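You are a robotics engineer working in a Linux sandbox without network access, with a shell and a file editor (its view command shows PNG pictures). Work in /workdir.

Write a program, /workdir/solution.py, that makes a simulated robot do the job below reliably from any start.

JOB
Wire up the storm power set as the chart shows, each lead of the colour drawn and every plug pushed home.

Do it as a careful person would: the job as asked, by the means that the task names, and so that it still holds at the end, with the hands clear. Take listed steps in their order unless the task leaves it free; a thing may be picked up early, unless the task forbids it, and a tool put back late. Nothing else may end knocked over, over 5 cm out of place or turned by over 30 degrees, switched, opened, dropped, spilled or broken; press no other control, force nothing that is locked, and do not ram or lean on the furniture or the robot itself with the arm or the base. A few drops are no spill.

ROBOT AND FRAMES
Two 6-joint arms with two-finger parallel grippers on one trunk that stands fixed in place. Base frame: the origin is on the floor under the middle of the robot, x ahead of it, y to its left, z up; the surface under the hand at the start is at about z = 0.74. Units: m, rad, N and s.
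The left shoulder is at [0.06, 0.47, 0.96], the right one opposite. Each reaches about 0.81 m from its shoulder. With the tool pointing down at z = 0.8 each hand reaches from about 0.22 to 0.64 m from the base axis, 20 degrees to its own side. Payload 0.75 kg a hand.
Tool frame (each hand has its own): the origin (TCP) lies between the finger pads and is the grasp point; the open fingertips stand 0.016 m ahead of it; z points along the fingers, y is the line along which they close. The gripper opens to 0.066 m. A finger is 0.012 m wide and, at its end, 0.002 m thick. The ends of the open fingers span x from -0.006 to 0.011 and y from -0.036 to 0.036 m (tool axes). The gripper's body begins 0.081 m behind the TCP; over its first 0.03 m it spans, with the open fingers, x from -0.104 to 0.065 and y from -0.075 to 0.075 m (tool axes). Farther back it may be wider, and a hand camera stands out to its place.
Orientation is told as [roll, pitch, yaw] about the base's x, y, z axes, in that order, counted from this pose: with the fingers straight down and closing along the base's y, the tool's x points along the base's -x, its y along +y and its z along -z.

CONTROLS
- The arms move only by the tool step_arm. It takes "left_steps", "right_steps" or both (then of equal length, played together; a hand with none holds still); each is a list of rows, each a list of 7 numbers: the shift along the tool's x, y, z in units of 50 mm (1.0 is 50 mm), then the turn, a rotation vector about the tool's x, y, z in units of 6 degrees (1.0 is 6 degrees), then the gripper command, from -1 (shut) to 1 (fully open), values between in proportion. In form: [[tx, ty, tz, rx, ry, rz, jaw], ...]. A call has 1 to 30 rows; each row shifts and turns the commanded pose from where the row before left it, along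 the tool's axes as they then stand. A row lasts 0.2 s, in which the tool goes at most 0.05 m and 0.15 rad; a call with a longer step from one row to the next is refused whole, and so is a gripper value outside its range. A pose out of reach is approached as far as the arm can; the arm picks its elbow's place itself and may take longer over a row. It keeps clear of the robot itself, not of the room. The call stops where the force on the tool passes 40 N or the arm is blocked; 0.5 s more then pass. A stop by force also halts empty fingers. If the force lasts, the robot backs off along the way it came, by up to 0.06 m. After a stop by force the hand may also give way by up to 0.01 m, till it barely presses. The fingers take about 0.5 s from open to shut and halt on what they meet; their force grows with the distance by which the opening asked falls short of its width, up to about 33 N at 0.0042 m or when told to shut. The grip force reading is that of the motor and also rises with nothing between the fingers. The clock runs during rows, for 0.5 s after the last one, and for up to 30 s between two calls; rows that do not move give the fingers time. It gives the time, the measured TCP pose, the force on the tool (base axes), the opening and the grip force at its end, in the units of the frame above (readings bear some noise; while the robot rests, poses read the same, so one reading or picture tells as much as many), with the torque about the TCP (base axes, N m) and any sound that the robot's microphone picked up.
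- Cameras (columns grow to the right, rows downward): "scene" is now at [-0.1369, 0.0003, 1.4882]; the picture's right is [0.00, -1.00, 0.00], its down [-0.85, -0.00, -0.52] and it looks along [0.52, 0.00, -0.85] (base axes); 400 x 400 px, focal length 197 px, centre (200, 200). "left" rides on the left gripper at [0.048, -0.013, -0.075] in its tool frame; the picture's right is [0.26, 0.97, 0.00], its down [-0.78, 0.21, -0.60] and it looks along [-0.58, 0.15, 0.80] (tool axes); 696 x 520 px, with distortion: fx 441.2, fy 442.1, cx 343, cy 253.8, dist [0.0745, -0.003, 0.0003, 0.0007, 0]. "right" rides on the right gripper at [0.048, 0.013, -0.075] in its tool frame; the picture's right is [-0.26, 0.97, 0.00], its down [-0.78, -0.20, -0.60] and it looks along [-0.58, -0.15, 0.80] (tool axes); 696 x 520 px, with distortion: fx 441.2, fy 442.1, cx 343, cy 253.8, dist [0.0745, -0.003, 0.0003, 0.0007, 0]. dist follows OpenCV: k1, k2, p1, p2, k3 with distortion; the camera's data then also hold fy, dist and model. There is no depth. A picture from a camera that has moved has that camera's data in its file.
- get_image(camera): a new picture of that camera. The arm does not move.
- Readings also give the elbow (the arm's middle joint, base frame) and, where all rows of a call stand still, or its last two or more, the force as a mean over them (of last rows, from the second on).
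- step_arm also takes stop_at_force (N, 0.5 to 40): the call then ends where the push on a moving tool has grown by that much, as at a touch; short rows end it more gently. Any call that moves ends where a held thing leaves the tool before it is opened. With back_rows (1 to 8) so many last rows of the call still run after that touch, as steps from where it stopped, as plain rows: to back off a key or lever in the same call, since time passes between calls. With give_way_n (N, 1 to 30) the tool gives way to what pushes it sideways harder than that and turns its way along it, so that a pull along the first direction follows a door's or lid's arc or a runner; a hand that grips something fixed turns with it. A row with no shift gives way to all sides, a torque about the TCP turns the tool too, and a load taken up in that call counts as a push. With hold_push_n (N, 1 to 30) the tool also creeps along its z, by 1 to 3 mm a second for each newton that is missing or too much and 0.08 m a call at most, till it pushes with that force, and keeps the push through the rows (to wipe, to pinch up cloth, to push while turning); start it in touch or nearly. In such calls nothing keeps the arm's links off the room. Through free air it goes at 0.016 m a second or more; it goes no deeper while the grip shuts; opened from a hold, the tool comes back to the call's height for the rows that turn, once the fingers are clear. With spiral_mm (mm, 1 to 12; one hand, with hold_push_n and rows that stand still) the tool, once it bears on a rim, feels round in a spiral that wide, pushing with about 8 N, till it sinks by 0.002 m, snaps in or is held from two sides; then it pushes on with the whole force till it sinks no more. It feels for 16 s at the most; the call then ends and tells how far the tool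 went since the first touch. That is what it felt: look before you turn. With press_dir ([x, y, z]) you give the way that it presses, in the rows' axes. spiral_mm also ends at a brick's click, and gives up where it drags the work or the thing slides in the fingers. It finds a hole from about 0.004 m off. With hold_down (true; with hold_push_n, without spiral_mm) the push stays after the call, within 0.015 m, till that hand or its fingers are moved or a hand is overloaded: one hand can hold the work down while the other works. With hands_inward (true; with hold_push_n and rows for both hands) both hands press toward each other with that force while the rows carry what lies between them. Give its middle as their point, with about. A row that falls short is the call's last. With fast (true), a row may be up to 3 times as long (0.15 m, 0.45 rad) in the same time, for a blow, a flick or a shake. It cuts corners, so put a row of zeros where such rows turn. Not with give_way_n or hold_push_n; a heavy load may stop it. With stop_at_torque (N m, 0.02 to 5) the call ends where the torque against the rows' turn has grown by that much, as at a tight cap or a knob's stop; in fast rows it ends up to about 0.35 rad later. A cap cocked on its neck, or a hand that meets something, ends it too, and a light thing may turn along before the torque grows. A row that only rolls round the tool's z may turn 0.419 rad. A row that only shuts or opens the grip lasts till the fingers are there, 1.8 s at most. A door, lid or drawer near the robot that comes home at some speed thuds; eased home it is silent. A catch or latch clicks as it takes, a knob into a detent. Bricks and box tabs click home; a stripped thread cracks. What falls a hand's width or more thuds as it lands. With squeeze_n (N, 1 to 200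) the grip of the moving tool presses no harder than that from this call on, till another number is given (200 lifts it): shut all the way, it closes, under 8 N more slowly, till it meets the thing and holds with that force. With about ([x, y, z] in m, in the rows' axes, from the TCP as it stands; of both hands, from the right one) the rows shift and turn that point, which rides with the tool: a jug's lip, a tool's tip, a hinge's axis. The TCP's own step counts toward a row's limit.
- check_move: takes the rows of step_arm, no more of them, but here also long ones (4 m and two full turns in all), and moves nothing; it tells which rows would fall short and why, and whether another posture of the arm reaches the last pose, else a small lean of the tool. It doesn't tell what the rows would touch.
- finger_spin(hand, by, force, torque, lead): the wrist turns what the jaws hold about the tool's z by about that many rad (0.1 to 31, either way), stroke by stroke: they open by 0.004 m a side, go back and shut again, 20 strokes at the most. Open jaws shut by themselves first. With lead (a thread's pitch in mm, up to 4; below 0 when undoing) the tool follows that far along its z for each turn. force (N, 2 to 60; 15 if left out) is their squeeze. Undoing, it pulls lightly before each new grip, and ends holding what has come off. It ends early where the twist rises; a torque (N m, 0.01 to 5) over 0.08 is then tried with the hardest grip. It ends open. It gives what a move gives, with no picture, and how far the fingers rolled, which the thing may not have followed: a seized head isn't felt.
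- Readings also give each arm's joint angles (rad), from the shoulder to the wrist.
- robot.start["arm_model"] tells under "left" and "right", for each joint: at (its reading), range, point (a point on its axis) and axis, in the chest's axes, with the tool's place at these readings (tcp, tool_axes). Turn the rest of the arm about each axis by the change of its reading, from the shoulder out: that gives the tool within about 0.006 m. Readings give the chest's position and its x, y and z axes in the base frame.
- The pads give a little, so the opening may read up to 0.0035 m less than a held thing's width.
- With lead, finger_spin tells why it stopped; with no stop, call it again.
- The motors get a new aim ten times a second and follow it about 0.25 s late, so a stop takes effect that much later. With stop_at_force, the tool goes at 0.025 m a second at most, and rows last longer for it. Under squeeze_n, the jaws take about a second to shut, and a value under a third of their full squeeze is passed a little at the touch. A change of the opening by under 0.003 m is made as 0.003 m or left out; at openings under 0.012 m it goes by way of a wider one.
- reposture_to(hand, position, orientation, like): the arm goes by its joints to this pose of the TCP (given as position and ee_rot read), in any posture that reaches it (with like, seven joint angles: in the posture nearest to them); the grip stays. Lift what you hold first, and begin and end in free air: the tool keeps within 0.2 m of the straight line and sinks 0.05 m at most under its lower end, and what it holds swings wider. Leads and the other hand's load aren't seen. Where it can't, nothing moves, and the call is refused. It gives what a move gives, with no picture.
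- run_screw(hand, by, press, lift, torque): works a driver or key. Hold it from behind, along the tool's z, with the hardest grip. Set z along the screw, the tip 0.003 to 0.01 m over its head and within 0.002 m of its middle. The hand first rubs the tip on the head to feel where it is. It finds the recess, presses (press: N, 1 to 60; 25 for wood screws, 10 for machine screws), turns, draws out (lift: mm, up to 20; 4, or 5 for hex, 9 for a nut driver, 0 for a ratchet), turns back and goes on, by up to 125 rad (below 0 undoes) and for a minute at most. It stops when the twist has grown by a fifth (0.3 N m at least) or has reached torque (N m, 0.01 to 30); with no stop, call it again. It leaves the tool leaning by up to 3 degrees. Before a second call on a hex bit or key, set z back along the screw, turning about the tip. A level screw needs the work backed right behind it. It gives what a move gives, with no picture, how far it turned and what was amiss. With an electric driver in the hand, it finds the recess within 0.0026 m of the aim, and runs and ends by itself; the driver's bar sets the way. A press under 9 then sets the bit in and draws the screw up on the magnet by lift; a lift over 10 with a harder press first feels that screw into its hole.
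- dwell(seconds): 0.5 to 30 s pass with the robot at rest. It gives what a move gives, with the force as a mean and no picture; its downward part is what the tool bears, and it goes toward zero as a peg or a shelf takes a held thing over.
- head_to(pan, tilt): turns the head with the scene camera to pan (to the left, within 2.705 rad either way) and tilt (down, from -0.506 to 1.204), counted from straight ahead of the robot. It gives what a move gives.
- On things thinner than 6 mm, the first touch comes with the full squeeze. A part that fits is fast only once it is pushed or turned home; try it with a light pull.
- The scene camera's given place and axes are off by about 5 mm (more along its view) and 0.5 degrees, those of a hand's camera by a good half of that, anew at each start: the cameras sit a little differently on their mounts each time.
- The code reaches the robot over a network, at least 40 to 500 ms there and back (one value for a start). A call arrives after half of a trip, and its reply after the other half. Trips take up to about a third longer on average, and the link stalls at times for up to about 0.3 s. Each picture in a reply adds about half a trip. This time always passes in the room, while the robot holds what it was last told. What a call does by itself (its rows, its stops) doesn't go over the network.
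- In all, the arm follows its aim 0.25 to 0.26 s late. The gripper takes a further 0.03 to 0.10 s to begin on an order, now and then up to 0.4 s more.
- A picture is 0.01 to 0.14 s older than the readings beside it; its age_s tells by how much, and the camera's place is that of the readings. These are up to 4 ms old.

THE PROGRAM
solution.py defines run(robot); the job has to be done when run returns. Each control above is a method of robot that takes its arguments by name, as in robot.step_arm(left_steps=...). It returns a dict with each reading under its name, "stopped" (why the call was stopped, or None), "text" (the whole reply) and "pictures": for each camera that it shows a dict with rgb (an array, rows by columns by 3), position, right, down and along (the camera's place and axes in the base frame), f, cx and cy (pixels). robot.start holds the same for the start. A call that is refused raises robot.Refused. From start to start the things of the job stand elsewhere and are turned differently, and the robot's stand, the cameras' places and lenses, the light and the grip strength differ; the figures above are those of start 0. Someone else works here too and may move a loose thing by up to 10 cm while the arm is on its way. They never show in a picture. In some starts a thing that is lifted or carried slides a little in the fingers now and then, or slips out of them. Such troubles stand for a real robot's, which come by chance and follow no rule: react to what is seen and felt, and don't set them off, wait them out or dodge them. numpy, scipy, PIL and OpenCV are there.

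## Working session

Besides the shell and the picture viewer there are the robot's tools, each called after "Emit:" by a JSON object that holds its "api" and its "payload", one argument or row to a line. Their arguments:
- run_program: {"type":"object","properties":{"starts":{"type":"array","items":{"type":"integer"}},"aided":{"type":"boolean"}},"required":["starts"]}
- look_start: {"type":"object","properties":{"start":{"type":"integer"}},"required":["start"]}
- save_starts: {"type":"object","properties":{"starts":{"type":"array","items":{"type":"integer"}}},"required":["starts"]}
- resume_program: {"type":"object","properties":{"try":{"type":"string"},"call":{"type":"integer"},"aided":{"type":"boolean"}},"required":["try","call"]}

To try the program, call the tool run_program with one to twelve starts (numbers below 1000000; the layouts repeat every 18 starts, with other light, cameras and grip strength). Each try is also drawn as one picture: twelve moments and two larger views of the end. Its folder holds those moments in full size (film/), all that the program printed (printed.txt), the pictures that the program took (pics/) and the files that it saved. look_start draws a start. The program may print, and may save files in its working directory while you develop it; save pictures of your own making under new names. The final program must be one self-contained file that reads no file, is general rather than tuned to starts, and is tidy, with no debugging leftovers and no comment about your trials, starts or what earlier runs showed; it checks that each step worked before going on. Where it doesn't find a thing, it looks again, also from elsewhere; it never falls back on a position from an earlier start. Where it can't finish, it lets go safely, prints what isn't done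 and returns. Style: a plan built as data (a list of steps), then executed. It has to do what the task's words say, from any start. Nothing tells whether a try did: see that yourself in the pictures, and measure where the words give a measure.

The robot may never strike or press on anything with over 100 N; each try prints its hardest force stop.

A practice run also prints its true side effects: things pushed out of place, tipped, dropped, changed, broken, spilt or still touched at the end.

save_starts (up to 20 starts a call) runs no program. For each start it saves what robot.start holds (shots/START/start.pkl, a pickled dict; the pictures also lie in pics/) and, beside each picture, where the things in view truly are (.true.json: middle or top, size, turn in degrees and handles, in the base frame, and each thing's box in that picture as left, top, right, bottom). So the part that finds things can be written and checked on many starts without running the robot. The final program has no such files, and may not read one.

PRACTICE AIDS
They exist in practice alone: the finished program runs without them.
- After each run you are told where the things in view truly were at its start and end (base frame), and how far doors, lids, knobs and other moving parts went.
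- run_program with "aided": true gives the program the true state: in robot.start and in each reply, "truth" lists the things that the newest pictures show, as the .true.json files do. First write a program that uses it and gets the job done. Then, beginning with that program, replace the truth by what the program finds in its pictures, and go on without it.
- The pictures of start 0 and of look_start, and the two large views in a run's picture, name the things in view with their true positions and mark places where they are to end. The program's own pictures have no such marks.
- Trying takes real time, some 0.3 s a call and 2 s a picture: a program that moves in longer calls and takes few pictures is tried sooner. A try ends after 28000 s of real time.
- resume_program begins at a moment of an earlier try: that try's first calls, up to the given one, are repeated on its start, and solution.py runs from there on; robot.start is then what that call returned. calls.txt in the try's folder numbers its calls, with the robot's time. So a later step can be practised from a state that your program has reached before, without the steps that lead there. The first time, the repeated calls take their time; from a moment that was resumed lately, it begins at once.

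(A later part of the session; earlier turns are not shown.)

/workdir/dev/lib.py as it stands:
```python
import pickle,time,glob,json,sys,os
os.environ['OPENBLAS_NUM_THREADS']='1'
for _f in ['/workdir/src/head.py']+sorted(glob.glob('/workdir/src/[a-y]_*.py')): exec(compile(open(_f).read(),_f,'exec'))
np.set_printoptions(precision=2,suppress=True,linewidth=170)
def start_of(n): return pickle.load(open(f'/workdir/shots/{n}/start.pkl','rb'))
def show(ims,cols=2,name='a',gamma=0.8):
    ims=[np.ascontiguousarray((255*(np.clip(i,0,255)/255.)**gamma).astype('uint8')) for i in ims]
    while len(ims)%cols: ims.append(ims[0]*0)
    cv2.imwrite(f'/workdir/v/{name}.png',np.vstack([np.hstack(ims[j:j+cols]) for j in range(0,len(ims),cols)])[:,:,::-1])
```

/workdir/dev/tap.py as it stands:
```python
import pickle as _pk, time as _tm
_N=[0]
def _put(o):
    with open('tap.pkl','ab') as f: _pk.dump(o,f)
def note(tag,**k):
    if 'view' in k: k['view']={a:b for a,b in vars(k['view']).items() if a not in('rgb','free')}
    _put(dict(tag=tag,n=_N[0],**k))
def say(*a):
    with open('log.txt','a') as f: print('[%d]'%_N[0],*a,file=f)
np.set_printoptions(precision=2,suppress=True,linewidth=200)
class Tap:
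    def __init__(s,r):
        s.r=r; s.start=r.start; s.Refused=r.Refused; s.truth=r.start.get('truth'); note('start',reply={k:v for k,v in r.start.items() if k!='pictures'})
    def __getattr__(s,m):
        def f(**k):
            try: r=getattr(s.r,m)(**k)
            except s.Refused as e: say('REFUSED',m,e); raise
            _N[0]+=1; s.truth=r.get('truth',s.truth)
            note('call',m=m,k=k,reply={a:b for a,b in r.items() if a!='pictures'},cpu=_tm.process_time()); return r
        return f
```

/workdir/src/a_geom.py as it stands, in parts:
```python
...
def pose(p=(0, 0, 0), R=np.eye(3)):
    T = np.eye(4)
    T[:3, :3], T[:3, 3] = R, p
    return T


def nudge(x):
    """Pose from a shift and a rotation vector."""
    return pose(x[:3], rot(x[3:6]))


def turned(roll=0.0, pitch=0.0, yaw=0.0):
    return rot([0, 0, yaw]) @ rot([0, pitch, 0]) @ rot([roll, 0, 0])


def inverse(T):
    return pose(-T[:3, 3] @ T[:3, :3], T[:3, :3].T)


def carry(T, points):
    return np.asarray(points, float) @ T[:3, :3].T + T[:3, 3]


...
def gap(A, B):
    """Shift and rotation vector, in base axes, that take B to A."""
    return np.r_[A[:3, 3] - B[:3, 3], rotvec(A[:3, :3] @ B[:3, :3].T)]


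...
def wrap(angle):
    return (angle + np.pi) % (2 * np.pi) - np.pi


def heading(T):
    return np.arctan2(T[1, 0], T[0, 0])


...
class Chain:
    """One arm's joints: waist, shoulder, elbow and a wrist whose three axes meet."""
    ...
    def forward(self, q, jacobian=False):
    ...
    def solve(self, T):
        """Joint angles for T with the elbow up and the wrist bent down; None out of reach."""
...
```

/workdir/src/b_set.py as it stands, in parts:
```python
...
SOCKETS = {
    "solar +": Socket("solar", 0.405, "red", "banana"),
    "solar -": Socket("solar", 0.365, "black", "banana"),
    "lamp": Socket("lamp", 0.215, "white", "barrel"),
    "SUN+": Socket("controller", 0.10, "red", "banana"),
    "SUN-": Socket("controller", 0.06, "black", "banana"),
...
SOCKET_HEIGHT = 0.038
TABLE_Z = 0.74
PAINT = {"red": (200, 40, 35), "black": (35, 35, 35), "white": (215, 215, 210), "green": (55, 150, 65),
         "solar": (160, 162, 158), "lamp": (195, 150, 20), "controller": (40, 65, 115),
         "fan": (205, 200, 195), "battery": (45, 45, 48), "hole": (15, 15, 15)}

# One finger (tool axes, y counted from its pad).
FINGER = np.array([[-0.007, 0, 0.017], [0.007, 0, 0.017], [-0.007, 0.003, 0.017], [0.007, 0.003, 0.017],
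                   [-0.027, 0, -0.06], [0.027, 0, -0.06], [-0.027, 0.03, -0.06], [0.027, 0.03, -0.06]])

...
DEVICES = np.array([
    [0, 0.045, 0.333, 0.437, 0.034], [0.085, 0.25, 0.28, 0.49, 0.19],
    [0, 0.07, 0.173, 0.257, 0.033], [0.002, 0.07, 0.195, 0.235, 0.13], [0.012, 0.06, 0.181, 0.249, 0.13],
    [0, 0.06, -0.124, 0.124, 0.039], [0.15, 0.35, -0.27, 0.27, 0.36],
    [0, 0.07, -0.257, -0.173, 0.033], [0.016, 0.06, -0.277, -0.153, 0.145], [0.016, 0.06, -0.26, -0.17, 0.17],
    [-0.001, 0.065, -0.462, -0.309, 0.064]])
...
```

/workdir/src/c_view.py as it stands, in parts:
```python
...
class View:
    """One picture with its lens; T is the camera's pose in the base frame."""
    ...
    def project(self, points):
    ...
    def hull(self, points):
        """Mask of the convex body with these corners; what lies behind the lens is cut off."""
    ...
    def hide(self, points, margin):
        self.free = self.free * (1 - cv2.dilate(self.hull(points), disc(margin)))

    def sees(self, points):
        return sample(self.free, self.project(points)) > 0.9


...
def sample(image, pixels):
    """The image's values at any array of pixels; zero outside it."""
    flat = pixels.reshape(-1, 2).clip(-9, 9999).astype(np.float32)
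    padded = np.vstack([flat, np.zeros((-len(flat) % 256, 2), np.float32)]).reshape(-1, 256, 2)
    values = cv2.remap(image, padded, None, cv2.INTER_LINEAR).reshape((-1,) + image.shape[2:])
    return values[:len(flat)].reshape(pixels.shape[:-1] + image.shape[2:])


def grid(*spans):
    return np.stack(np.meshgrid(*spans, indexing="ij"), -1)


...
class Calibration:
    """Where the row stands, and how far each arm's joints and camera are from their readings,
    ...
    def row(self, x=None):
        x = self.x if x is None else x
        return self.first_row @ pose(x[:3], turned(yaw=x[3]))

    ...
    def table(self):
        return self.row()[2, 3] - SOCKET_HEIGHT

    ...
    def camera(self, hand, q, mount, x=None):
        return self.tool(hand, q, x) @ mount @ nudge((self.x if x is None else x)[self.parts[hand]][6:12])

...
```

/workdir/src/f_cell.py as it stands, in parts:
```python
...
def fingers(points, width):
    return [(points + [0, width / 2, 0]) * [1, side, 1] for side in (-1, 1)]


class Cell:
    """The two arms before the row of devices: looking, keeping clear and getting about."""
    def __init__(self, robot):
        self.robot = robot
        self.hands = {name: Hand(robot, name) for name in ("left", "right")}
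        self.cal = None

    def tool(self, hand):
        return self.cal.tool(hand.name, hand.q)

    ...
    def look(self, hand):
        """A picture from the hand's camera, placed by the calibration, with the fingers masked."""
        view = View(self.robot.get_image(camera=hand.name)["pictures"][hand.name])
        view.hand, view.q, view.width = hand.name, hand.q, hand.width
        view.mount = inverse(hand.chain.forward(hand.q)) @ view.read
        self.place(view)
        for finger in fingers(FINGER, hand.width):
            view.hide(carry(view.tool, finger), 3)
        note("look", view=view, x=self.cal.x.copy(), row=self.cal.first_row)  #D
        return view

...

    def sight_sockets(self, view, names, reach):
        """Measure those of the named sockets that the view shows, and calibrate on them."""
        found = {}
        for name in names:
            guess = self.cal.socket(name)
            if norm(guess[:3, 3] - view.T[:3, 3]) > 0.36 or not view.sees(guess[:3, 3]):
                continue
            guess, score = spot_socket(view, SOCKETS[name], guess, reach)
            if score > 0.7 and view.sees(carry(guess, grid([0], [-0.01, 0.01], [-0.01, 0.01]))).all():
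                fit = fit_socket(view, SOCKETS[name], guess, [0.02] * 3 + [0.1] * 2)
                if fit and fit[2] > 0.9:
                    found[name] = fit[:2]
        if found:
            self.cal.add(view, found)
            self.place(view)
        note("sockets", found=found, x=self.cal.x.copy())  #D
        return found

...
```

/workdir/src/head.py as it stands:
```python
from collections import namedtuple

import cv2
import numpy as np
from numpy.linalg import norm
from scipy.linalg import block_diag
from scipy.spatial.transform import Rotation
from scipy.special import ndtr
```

```bash
cd /workdir; cat >> dev/lib.py <<'E'
def tap(run):
    out=[]
    with open(f'/workdir/runs/{run}/tap.pkl','rb') as f:
        while True:
            try: out.append(pickle.load(f))
            except Exception: break
    return out
def getview(run,e):
    v=View.__new__(View); v.__dict__.update(e['view']); v.n=e['n']
    v.rgb=cv2.imread(f'/workdir/runs/{run}/pics/{e["n"]:03d}_{v.hand}.png')[:,:,::-1].astype('float32'); v.free=np.ones(v.rgb.shape[:2],'float32')
    for f in fingers(FINGER,v.width): v.hide(carry(v.tool,f),3)
    return v
def getcal(T,upto=None):
    e=[e for e in T if e['tag']=='look']; cal=Calibration({h:Chain(T[0]['reply'],h) for h in('left','right')},e[0]['row'])
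    cal.x=[e for e in T if e['tag'] in('look','sockets') and (upto is None or e['n']<=upto)][-1]['x']; return cal
def replace(v,cal): v.tool=cal.tool(v.hand,v.q); v.T=cal.camera(v.hand,v.q,v.mount); return v
E
cd dev; cat > t14.py <<'E'
from lib import *
E=[]
for st in range(9):
    run=f'010_start{st}'; T=tap(run); cal=getcal(T)
    print(st,cal.row()[:3,3]*1e3,round(np.degrees(heading(cal.row())),1),cal.x[:3]*1e3,[len(e['found']) for e in T if e['tag']=='sockets'],'cpu',round([e for e in T if e['tag']=='call'][-1]['cpu']))
    for e in T:
        if e['tag']=='follow':
            ch=cal.chains[e['hand']]; E.append(np.r_[e['q']-e['path'][-1],gap(ch.forward(e['q']),ch.forward(e['path'][-1]))[:3]])
E=np.array(E)*1e3; print(E.mean(0),E.std(0),np.abs(E).max(0),sep='\n')
run='010_start6';T=tap(run);cal=getcal(T)
ims=[]
for a,b in zip(T,T[2:]):
    if a['tag']=='survey':
        v=getview(run,b); im=v.rgb.copy(); im[cv2.Canny((v.free*255).astype('uint8'),50,100)>0]=(0,255,255); ims.append(im[::-1,::-1])
show([cv2.resize(i,None,fx=.7,fy=.7,interpolation=cv2.INTER_AREA) for i in ims],4)
E
rm ../v/a.png; python3 t14.py; cat ../runs/010*/log.txt | grep -v '^\[4' | grep '^\['
```

```text
0 [540.44   6.15 781.59] 0.6 [-9.56 -3.85  3.59] [2, 4, 1, 2, 3, 2, 0, 0, 0, 0, 2, 4, 1, 2, 3, 2, 0, 0, 0] cpu 7
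1 [495.04  -6.98 779.83] -0.5 [-14.96 -11.98   1.83] [2, 4, 1, 2, 4, 3, 0, 0, 0, 0, 2, 4, 1, 2, 4, 3, 0, 0, 0, 0] cpu 8
2 [545.56  53.05 780.66] 0.2 [-4.44  8.05  2.66] [2, 3, 1, 2, 4, 3, 0, 0, 0, 0, 2, 4, 1, 2, 4, 1, 0, 0, 0] cpu 7
3 [490.21 -48.09 780.29] 0.2 [-19.79   1.91   2.29] [1, 3, 1, 2, 3, 3, 0, 0, 0, 2, 4, 1, 2, 4, 2, 0, 0, 0, 0] cpu 6
4 [539.85 -50.85 781.31] 0.6 [-15.15   9.15   3.31] [2, 4, 1, 2, 3, 2, 0, 0, 0, 2, 4, 1, 2, 4, 2, 0, 0, 0, 0] cpu 7
5 [491.43 -48.8  779.39] 0.0 [-13.57  11.2    1.39] [2, 3, 1, 2, 4, 2, 0, 0, 0, 2, 4, 1, 2, 3, 2, 0, 0, 0, 0] cpu 7
6 [ 500.44 -149.07  781.8 ] 0.1 [ 0.44 -4.07  3.8 ] [2, 4, 1, 2, 3, 2, 0, 0, 0, 2, 3, 1, 2, 4, 3, 0, 0, 0, 0] cpu 8
7 [546.25   3.4  779.98] 0.5 [-3.75  3.4   1.98] [2, 4, 1, 2, 3, 2, 0, 0, 0, 0, 2, 4, 1, 2, 4, 3, 0, 0, 0, 0] cpu 8
8 [495.21 -50.9  780.17] -0.3 [-4.79 -5.9   2.17] [2, 4, 1, 2, 4, 2, 0, 0, 0, 2, 4, 1, 2, 4, 3, 0, 0, 0, 0] cpu 7
[ 0.05 -1.74 -0.24 -0.05  0.61 -0.12 -0.11  0.04  0.32]
[3.65 7.03 8.52 4.57 6.49 6.11 1.69 1.47 2.34]
[12.37 24.01 40.19 14.75 17.61 15.97  5.5   4.7   7.71]
[33] no survey pose right -0.06
[33] no survey pose right -0.06
[14] no survey pose left -0.06
[14] no survey pose left -0.06
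[14] no survey pose left -0.06
[14] no survey pose left -0.06
[14] no survey pose left -0.06[ WARN:0@1.013] global loadsave.cpp:275 findDecoder imread_('/workdir/runs/010_start6/pics/016_left.png'): can't open/read file: check file path/integrity
Traceback (most recent call last):
  File "/workdir/dev/t14.py", line 14, in <module>
    v=getview(run,b); im=v.rgb.copy(); im[cv2.Canny((v.free*255).astype('uint8'),50,100)>0]=(0,255,255); ims.append(im[::-1,::-1])
  File "/workdir/dev/lib.py", line 19, in getview
    v.rgb=cv2.imread(f'/workdir/runs/{run}/pics/{e["n"]:03d}_{v.hand}.png')[:,:,::-1].astype('float32'); v.free=np.ones(v.rgb.shape[:2],'float32')
          ~~~~~~~~~~~~~~~~~~~~~~~~~~~~~~~~~~~~~~~~~~~~~~~~~~~~~~~~~~~~~~~~~^^^^^^^^^^
TypeError: 'NoneType' object is not subscriptable
```

View /workdir/v/a.png

```text
The path /workdir/v/a.png does not exist. Please provide a valid path.
```

```bash
cd /workdir; ls runs/010_start6/pics | grep png | tr '\n' ' '; grep get_image runs/010_start6/calls.txt | tr '\n' ';'; head -5 runs/010_start6/calls.txt
```

```text
000_left.png 000_right.png 000_scene.png 005_scene.png 008_left.png 010_left.png 013_left.png 015_left.png 018_left.png 020_left.png 023_left.png 025_left.png 029_right.png 032_right.png 034_right.png 037_right.png 039_right.png 042_right.png 044_right.png 046_right.png 049_right.png 051_scene.png 4 5.6 s get_image;6 12.0 s get_image;8 15.2 s get_image;10 17.8 s get_image;12 21.2 s get_image;14 24.6 s get_image;16 27.6 s get_image;18 30.3 s get_image;20 32.7 s get_image;23 38.9 s get_image;25 42.3 s get_image;27 45.7 s get_image;29 49.5 s get_image;31 52.5 s get_image;33 55.8 s get_image;35 58.2 s get_image;37 60.5 s get_image;39 63.2 s get_image;41 65.3 s get_image;1 2.6 s reposture_to
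2 4.2 s reposture_to
3 5.5 s head_to
4 5.6 s get_image
5 11.8 s step_arm
```

```bash
cd /workdir/dev; python3 - <<'E'
s=open('lib.py').read()
s=s.replace("""    return out
def getview""","""    files=sorted([f for f in glob.glob(f'/workdir/runs/{run}/pics/*.png') if not os.path.basename(f).startswith('000')],key=lambda f:int(os.path.basename(f).split('_')[0]))
    F=dict(zip([e['n'] for e in out if e['tag']=='call' and e['m']=='get_image'],files))
    for e in out: e['file']=F.get(e['n'])
    return out
def getview""").replace("""f'/workdir/runs/{run}/pics/{e["n"]:03d}_{v.hand}.png'""","e['file']")
open('lib.py','w').write(s)
E
python3 t14.py >/dev/null
```

```text
(no output)
```

View /workdir/v/a.png

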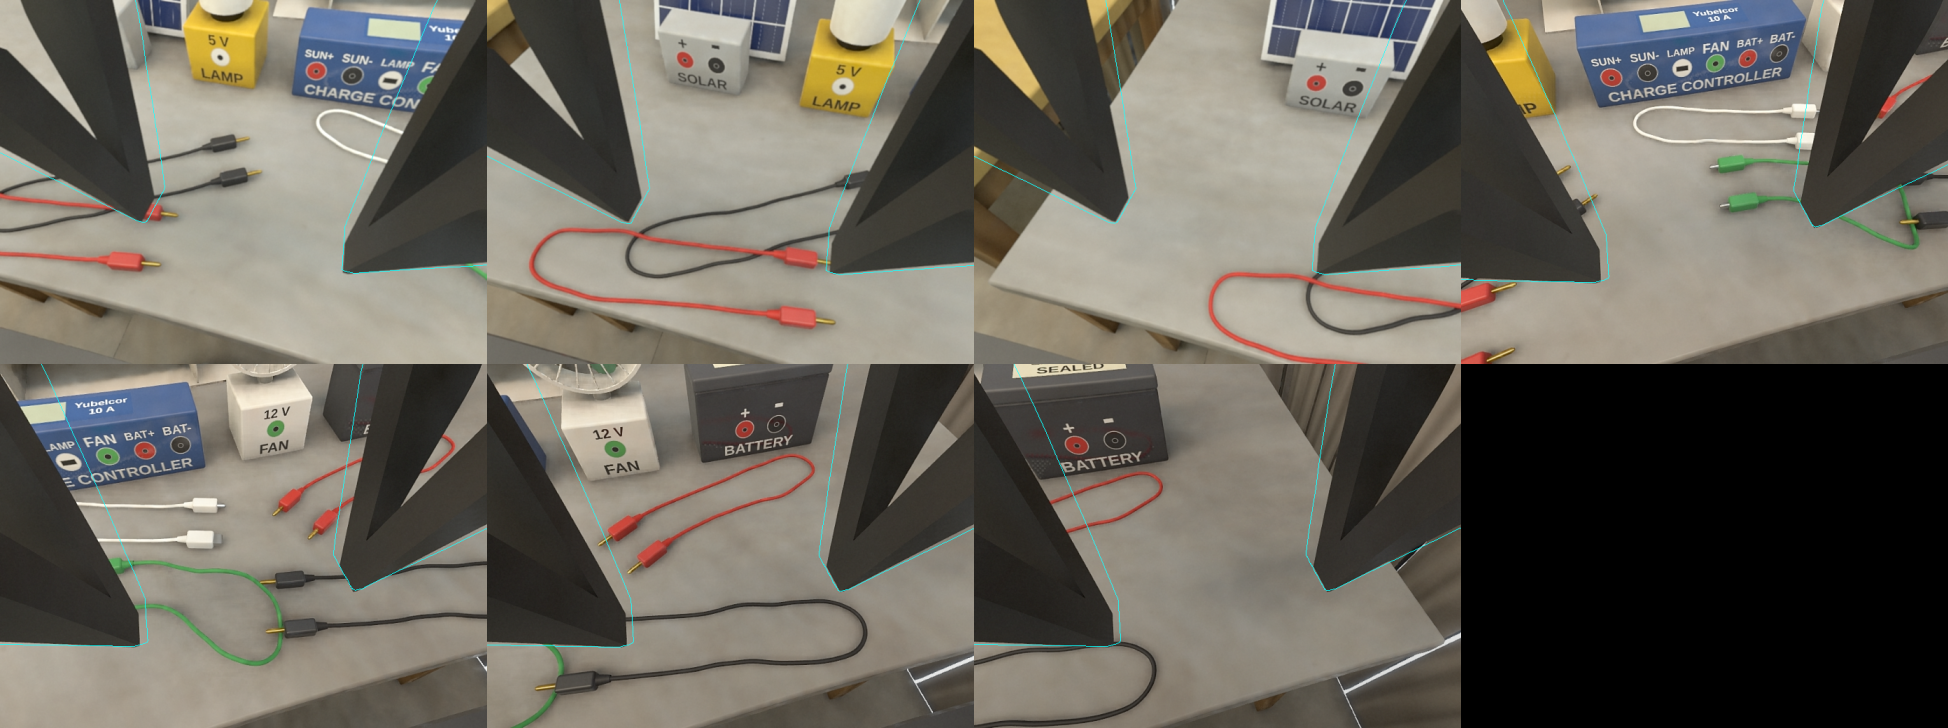

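```bash
cd /workdir/dev; cat > t15.py <<'E'
from lib import *
best={}
for st in range(9):
    run=f'010_start{st}'; T=tap(run); cal=getcal(T); tr=T[0]['reply']['truth']
    for e in T:
        if e['tag']!='look': continue
        v=View.__new__(View); v.__dict__.update(e['view']); replace(v,cal)
        for t in tr:
            if 'plug' not in t['name']: continue
            c=np.array(t['centre'])+[0,0,cal.table()-0.74]; d=c-v.T[:3,3]; u=v.project(c)
            if not(40<u[0]<650 and 40<u[1]<480): continue
            k=(t['name'],t['size'][0]); best.setdefault(k,[]).append((norm(d)**2/-d[2],run,e,t,c,cal))
ims=[]
for k in sorted(best):
    n=0
    for _,run,e,t,c,cal in sorted(best[k],key=lambda a:a[0]):
        v=replace(getview(run,e),cal); P=pose(c,turned(yaw=np.radians(t['yaw']+90)))
        if not v.sees(carry(P,[[-.03,0,0],[.03,0,0]])).all(): continue
        g=grid(np.arange(0.02,-0.02,-0.0002),np.arange(-0.04,0.04,0.0002),[0])[:,:,0][...,[1,0,2]]
        im=sample(v.rgb,v.project(carry(P,g))).copy(); im[::25,::5]=(0,255,255); im[::5,::25]=(0,255,255)
        cv2.putText(im,str(carry(inverse(P),v.T[:3,3]).round(2)),(0,12),0,.45,(0,0,0)); ims.append(im); n+=1
        if n==4: break
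show(ims,4)
E
rm ../v/a.png; python3 t15.py
```

```text
(no output)
```

View /workdir/v/a.png

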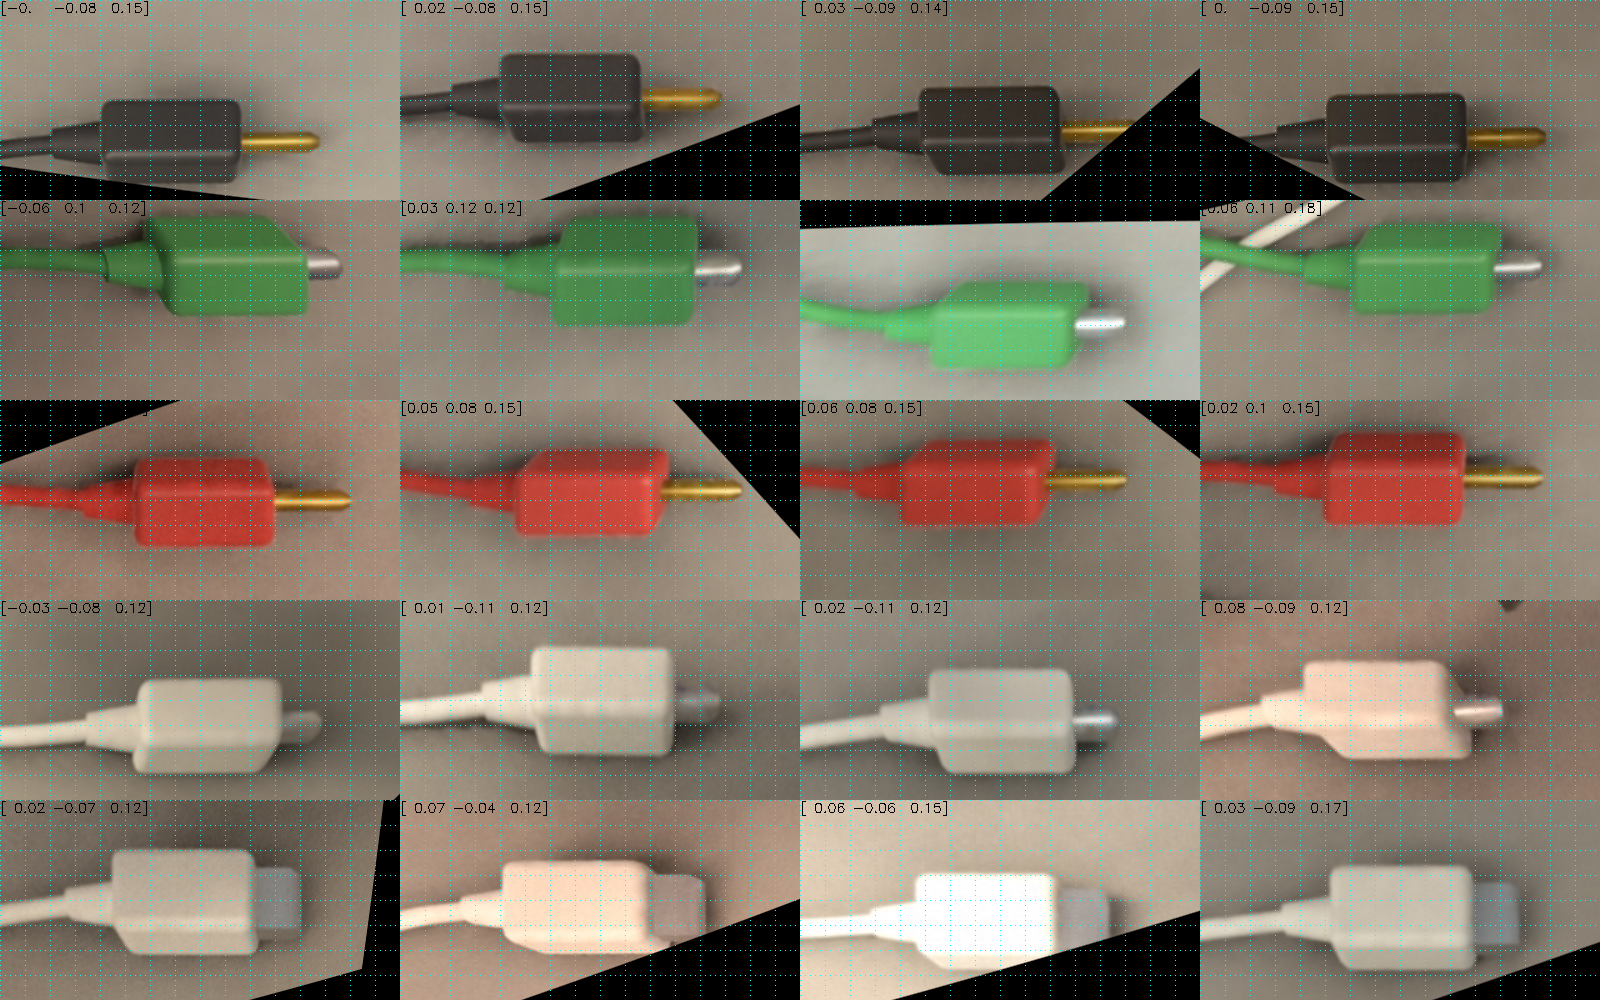

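```bash
cd /workdir/src; python3 - <<'E'
s=open('b_set.py').read()
s=s.replace('''# One finger (tool''','''# Plug axes: origin amid the body's front face, x along the pin, z up.
Kind = namedtuple("Kind", "half_width pin_length pin_half_width pin_half_height")
KINDS = {"banana": Kind(0.0065, 0.016, 0.002, 0.002), "barrel": Kind(0.0065, 0.010, 0.00275, 0.00275),
         "usb": Kind(0.008, 0.009, 0.006, 0.00225)}
BODY_LENGTH, HALF_HEIGHT = 0.028, 0.0065
BODY_MIDDLE = np.array([-BODY_LENGTH / 2, 0, 0])

# One finger (tool''')
s=s.replace("[-0.027, 0, -0.06], [0.027, 0, -0.06], [-0.027, 0.03, -0.06], [0.027, 0.03, -0.06]","[-0.022, 0, -0.06], [0.027, 0, -0.06], [-0.022, 0.03, -0.06], [0.027, 0.03, -0.06]")
s=s.replace("[0, 0.06, -0.124, 0.124, 0.039], [0.15, 0.35, -0.27, 0.27, 0.36]","[0, 0.06, -0.124, 0.124, 0.039], [0.1, 0.35, -0.35, 0.35, 0.36]")
open('b_set.py','w').write(s)
E
cat > d_plug.py <<'E'
# ---------------------------------------------------------------- plugs

Plug = namedtuple("Plug", "colour kind T score")


def middle(plug):
    return carry(plug.T, BODY_MIDDLE)


def ring(x, radius):
    a = np.linspace(0, 2 * np.pi, 20, endpoint=False)
    return np.c_[np.full(20, x), radius * np.cos(a), radius * np.sin(a)]


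def plug_parts(kind):
    """Corner points of four convex parts: body, strain relief, pin and the start of the lead."""
    size, bevel = KINDS[kind], 0.0018
    ball = np.vstack([ring(bevel * np.sin(a), bevel * np.cos(a)) for a in np.linspace(0, np.pi / 2, 4)])
    inner = np.sign(ball + 1e-9) * ([BODY_LENGTH / 2, size.half_width, HALF_HEIGHT] - np.array(bevel))
    body = np.vstack([(ball + inner) * [end, 1, 1] for end in (-1, 1)]) + BODY_MIDDLE
    r, tip = size.pin_half_width, size.pin_length
    if kind == "usb":
        pin = grid([0, tip], [-r, r], [-size.pin_half_height, size.pin_half_height]).reshape(-1, 3)
    else:
        pin = np.vstack([ring(0, r), ring(tip - 0.002, r), ring(tip, r - 0.001)])
    return [body, np.vstack([ring(-BODY_LENGTH, 0.0043), ring(-BODY_LENGTH - 0.01, 0.0029)]), pin,
            np.vstack([ring(-BODY_LENGTH - 0.009, 0.0022), ring(-BODY_LENGTH - 0.022, 0.003)])]


PARTS = {kind: plug_parts(kind) for kind in KINDS}


def likeness(view, colour):
    """Picture of how much each pixel is of this colour: about 0 on the table and 1 on a plug."""
    r, g, b = np.moveaxis(view.rgb / view.grey, -1, 0)
    if colour in ("black", "white"):
        light = (r + g + b) / 3 - 1
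        return light / (0.3 if colour == "white" else -0.55)
    return {"red": (r - g) / 0.7, "green": (g - r) / 0.35, "gold": (g - b) / 0.45}[colour]


def outline(view, T, kind):
    """Points on the plug's outline (plug axes), their outward normals in the picture and their parts."""
    spacing = max(1.5, 0.0008 * view.f[0] / norm(T[:3, 3] - view.T[:3, 3]))
    rims = []
    for points in PARTS[kind]:
        pixels = view.project(carry(T, points))
        order = cv2.convexHull(pixels.astype(np.float32), returnPoints=False)[:, 0]
        along = np.roll(pixels[order], -1, 0) - pixels[order]
        length = np.maximum(norm(along, axis=1), 1e-9)
        rims.append((points[order], pixels[order], along[:, ::-1] * [1, -1] / length[:, None], length))
    found = []
    for part, (points, _, normals, length) in enumerate(rims[:3]):
        ends = np.cumsum(length)
        at = np.arange(spacing / 2, ends[-1], spacing)[:300]
        i = np.searchsorted(ends, at)
        points = points[i] + (np.roll(points, -1, 0) - points)[i] * (1 - (ends[i] - at) / length[i])[:, None]
        pixels, keep = view.project(carry(T, points)), np.ones(len(at), bool)
        for _, corners, outward, _ in rims[:part] + rims[part + 1:]:
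            keep &= (pixels @ outward.T - np.sum(corners * outward, 1)).max(1) > 1
        found.append((points[keep], normals[i][keep], np.full(keep.sum(), part)))
    return [np.concatenate(column) for column in zip(*found)]


def fit_plug(view, plug, spread, reach=0.004):
    """Draw the plug's outline onto the edges in the picture. The spread says how far it may shift
    and turn, in its own axes; the score of the result is the share of outline that shows."""
    paint = likeness(view, plug.colour)
    metal = likeness(view, "gold" if plug.kind == "banana" else "black")
    to_middle, spread = pose(BODY_MIDDLE), np.asarray(spread, float)

    def placed(x):
        return plug.T @ to_middle @ nudge(x) @ inverse(to_middle)

    x = np.zeros(6)
    scale = view.f[0] / norm(middle(plug) - view.T[:3, 3])
    for window in np.maximum(np.array([1, 1, 0.6, 0.4, 0.25, 0.15, 0.1]) * reach * scale, 2.0):
        points, normals, part = outline(view, placed(x), plug.kind)
        pixels = view.project(carry(placed(x), points))
        shown = np.minimum(sample(view.free, pixels + 2 * normals), sample(view.free, pixels - 2 * normals)) > 0.9
        if shown.sum() < 0.2 * len(shown) + 10:
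            return plug._replace(score=0.0)
        points, normals, part, pixels = points[shown], normals[shown], part[shown], pixels[shown]
        offsets = np.arange(-2 * int(window) - 4, 2 * int(window) + 5) / 2
        probes = pixels[:, None] + normals[:, None] * offsets[:, None]
        across = np.where(part[:, None] == 2, sample(metal, probes), sample(paint, probes))
        drop, offsets = across[:, :-6] - across[:, 6:], offsets[3:-3]
        if plug.kind != "banana":
            drop[part == 2] = abs(drop[part == 2])
        rows = np.arange(len(drop))
        best = (drop * np.exp(-0.5 * (offsets / window) ** 2))[:, 1:-1].argmax(1) + 1
        low, top, high = drop[rows, best - 1], drop[rows, best], drop[rows, best + 1]
        error = offsets[best] + (0.25 * (high - low) / np.maximum(2 * top - low - high, 1e-3)).clip(-0.5, 0.5)
        strength = ((top - 0.05) / 0.25).clip(0, 1)
        trust = strength * np.where((part == 2) & (plug.kind != "banana"), 0.3, 1)
        J = np.stack([np.sum((view.project(carry(placed(x + step), points)) - pixels) * normals, 1)
                      for step in 1e-5 * np.eye(6)], 1) / 1e-5
        step = np.zeros(6)
        for _ in range(3):
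            weight = trust / (1 + ((error - J @ step) / (0.3 * window)) ** 2) / max(1.0, 0.3 * window) ** 2
            step = np.linalg.solve((J.T * weight) @ J + np.diag(spread ** -2), (J.T * weight) @ error - x / spread ** 2)
        x = x + step
    agree = strength * np.exp(-0.5 * ((error - J @ step) / max(0.9, 0.0003 * scale)) ** 2)
    return plug._replace(T=placed(x), score=np.average(agree, weights=np.where(part == 2, 0.5, 1)))


def right_way_round(view, plug):
    """Above zero where the lead's colour goes on behind the body rather than before it."""
    ahead = np.arange(0.003, 0.017, 0.002)
    paint, ends = likeness(view, plug.colour).clip(0, 1), []
    for places in (-BODY_LENGTH - ahead, ahead):
        points = carry(plug.T, grid(places, [-0.0012, 0.0012], [0]))
        shown = view.sees(points)
        ends.append(np.mean(np.where(shown, sample(paint, view.project(points)), 0.5)))
    return ends[0] - ends[1]


def plug_stencils():
    """Zero-mean top views of a plug's body, in millimetres, for headings over half a turn."""
    stencils, xy = [], grid(np.arange(-21, 22), np.arange(-21, 22))
    for yaw in np.arange(12) * np.pi / 12:
        along, across = np.moveaxis(abs(xy @ turned(yaw=yaw)[:2, :2]), -1, 0)
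        inside = (along < 13) & (across < 6)
        around = (along < 19) & (across < 14) & ((across > 9) | ((along > 16) & (across > 5)))
        stencils.append((yaw, (inside / inside.sum() - around / around.sum()).astype(np.float32)))
    return stencils


STENCILS = plug_stencils()
LYING = [0.006, 0.006, 0.002, 0.12, 0.08, 0.3]
KINDS_OF = {colour: sorted({s.kind for s in SOCKETS.values() if s.colour == colour})
            for colour in ("red", "black", "green", "white")}


def top_view(view, colour, places):
    """Likeness to the colour at places on the table, less its slow changes, and where it shows."""
    pixels = view.project(places)
    shown = sample(view.free * view.table, pixels) > 0.9
    image = np.where(shown, sample(likeness(view, colour), pixels), 0).astype(np.float32)
    coarse = cv2.medianBlur((image[::4, ::4] * 50 + 128).clip(0, 255).astype(np.uint8), 13)
    ground = cv2.resize((coarse.astype(np.float32) - 128) / 50, image.shape[::-1])
    return np.where(shown, image - ground, 0).clip(0, 1).astype(np.float32), shown


def find_plugs(view, colour, places):
    """The plugs of a colour that lie within a millimetre grid of places at the height of their axes."""
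    image, shown = top_view(view, colour, places)
    scores = np.array([cv2.filter2D(image, -1, stencil, borderType=cv2.BORDER_CONSTANT) for _, stencil in STENCILS])
    best, plugs = scores.max(0) * shown, []
    for _ in range(6):
        i, j = np.unravel_index(best.argmax(), best.shape)
        if best[i, j] < 0.35:
            break
        best[max(i - 12, 0):i + 13, max(j - 12, 0):j + 13] = 0
        ahead = places[1, 0] - places[0, 0]
        yaw = STENCILS[scores[:, i, j].argmax()][0] + np.arctan2(ahead[1], ahead[0])
        fits = [fit_plug(view, Plug(colour, kind, pose(places[i, j], turned(yaw=yaw + flip)) @ pose(-BODY_MIDDLE), 0),
                         LYING) for kind in KINDS_OF[colour] for flip in (0, np.pi)]
        plug = max(fits, key=lambda fit: fit.score + 0.15 * right_way_round(view, fit))
        if plug.score > 0.4:
            plugs.append(plug)
    plugs.sort(key=lambda plug: -plug.score)
    return [plug for k, plug in enumerate(plugs) if all(norm(middle(plug) - middle(p)) > 0.012 for p in plugs[:k])]


E
python3 - <<'E'
s=open('f_cell.py').read()
s=s.replace('''        note("look"''','''        self.mark_table(view)
        note("look"''')
s=s.replace('''    def sight_sockets(''','''    def table_grid(self, centre=None, reach=0.0, step=0.001):
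        """Places before the devices at a lying plug's height: all of them, or those round a centre."""
        (x0, x1), (y0, y1) = TABLE_SPAN
        if centre is not None:
            x, y, _ = carry(inverse(self.cal.row()), centre)
            x0, x1, y0, y1 = x - reach, x + reach, y - reach, y + reach
        places = grid(np.arange(x0, x1, step), np.arange(y0, y1, step), [HALF_HEIGHT - SOCKET_HEIGHT])
        return carry(self.cal.row(), places[:, :, 0])

    def mark_table(self, view):
        """Note which pixels the devices leave free, and the table's colour among them."""
        view.table = np.ones_like(view.free)
        for x0, x1, y0, y1, top in DEVICES:
            corners = grid([x0, x1], [y0, y1], [-SOCKET_HEIGHT, top]).reshape(-1, 3)
            view.table *= 1 - view.hull(carry(self.cal.row(), corners))
        pixels = view.project(self.table_grid(step=0.004)[25:-15])
        values = sample(view.rgb, pixels)[sample(view.free * view.table, pixels) > 0.99]
        if len(values) > 200:
            self.greys[view.hand] = np.percentile(values, 55, axis=0).clip(20).astype(np.float32)
        view.grey = self.greys.get(view.hand, np.full(3, 140, np.float32))

    def sight_sockets(''')
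s=s.replace("        self.cal = None\n","        self.cal, self.greys = None, {}\n")
open('f_cell.py','w').write(s)
s=open('b_set.py').read()
s=s.replace("TABLE_Z = 0.74\n","TABLE_Z = 0.74\nTABLE_SPAN = (-0.36, 0.06), (-0.62, 0.62)\n")
open('b_set.py','w').write(s)
s=open('../dev/lib.py').read()
s=s.replace("    return v\ndef getcal","    return v\ndef cell(cal):\n    c=Cell.__new__(Cell); c.cal=cal; c.greys={}; return c\ndef getcal")
s+='''def draw(im,v,p,col=(0,255,255),k=1,o=(0,0)):
    P,n,_=outline(v,p.T,p.kind)
    for u in ((v.project(carry(p.T,P))-o+.5)*k-.5).round().astype(int):
        if 0<=u[0]<im.shape[1] and 0<=u[1]<im.shape[0]: im[u[1],u[0]]=col
def crop(v,p,size=160,span=0.035,text=''):
    u=v.project(middle(p)); r=span*441/norm(middle(p)-v.T[:3,3]); k=size/(2*r); o=u-r
    im=cv2.warpAffine(v.rgb,np.array([[k,0,(.5-o[0])*k-.5],[0,k,(.5-o[1])*k-.5]]),(size,size),flags=cv2.INTER_CUBIC); draw(im,v,p,k=k,o=o)
    im=im[::-1,::-1].copy(); cv2.putText(im,text,(1,11),0,.38,(255,255,0)); return im
'''
open('../dev/lib.py','w').write(s)
s=open('../dev/tap.py').read()
open('../dev/tap.py','w').write(s.replace("('rgb','free')","('rgb','free','table')"))
E
cd ../dev; cat > t16.py <<'E'
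from lib import *
ims=[];S=[];t0=time.time();nv=0;miss=[]
for st in map(int,sys.argv[1].split(',')):
    run=f'010_start{st}'; T=tap(run); cal=getcal(T); c=cell(cal); tr=[t for t in T[0]['reply']['truth'] if 'plug' in t['name']]; D=[]
    for a,b in zip(T,T[2:]):
        if a['tag']!='survey': continue
        v=replace(getview(run,b),cal); c.mark_table(v); nv+=1
        y=carry(inverse(cal.row()),v.T[:3,3])[1]; pl=c.table_grid(); j=int((y+0.62)*1000); pl=pl[:,max(j-250,0):j+250]; F=[]
        for col in KINDS_OF:
            for p in find_plugs(v,col,pl):
                m=carry(p.T,[(KINDS[p.kind].pin_length-0.038)/2,0,0]); t=min(tr,key=lambda t:norm(t['centre']-m)); d=m-t['centre']; F.append(p)
                ok=norm(d)<0.015 and t['name']==col+' plug'; dy=np.degrees(wrap(heading(p.T)-np.radians(t['yaw']+90)))
                good=ok and abs(dy)<10 and (t['size'][0]>0.015)==(p.kind=='usb')
                if good: S.append(p.score); D.append(np.r_[d*1e3,dy])
                if not good or p.score<0.6: ims.append(crop(v,p,text=f'{st}.{v.n} {col[0]}{p.kind[:3]} {p.score:.2f} {"ok" if good else "BAD" if ok else "?"}'))
        for t in tr:
            P=pose(np.array(t['centre'])+[0,0,0.002],turned(yaw=np.radians(t['yaw']+90)))@pose([0.012,0,0])
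            if v.sees(carry(P,grid([-.04,.012],[-.01,.01],[0]))).all() and norm(P[:3,3]-v.T[:3,3])<0.38 and not any(norm(p.T[:3,3]-P[:3,3])<0.035 for p in F):
                ims.append(crop(v,Plug('red','barrel',P,0),text=f'{st}.{v.n} MISS'))
    print(st,len(D),np.mean(D,0),np.std(D,0))
print(np.percentile(S,[0,5,25,50,75]),(time.time()-t0)/nv,len(ims)); show(ims[:80],10)
E
rm ../v/a.png; python3 t16.py 0,1,2,3,4,5,6,7,8
```

```text
0 14 [-4.9   5.07  2.26  0.32] [2.65 0.94 0.65 2.43]
1 15 [ 1.36 -5.06  0.32 -0.42] [1.59 2.45 0.69 3.17]
2 17 [2.49 3.1  1.38 0.42] [1.06 0.42 1.13 2.14]
3 15 [-4.64  0.63  1.04  0.76] [0.95 1.74 0.82 1.76]
4 19 [-3.49 -3.02  1.74  1.09] [3.95 1.45 0.85 1.14]
5 15 [-2.08  1.9  -0.2   0.21] [1.66 2.11 1.1  2.12]
6 10 [5.63 1.03 2.06 1.25] [1.15 2.81 1.03 1.17]
7 22 [3.18 2.22 0.23 0.11] [2.76 2.79 1.11 3.21]
8 15 [ 0.87  0.36  0.73 -0.2 ] [2.12 3.52 0.74 1.95]
[0.45 0.59 0.83 0.88 0.92] 3.634606665831346 260
```

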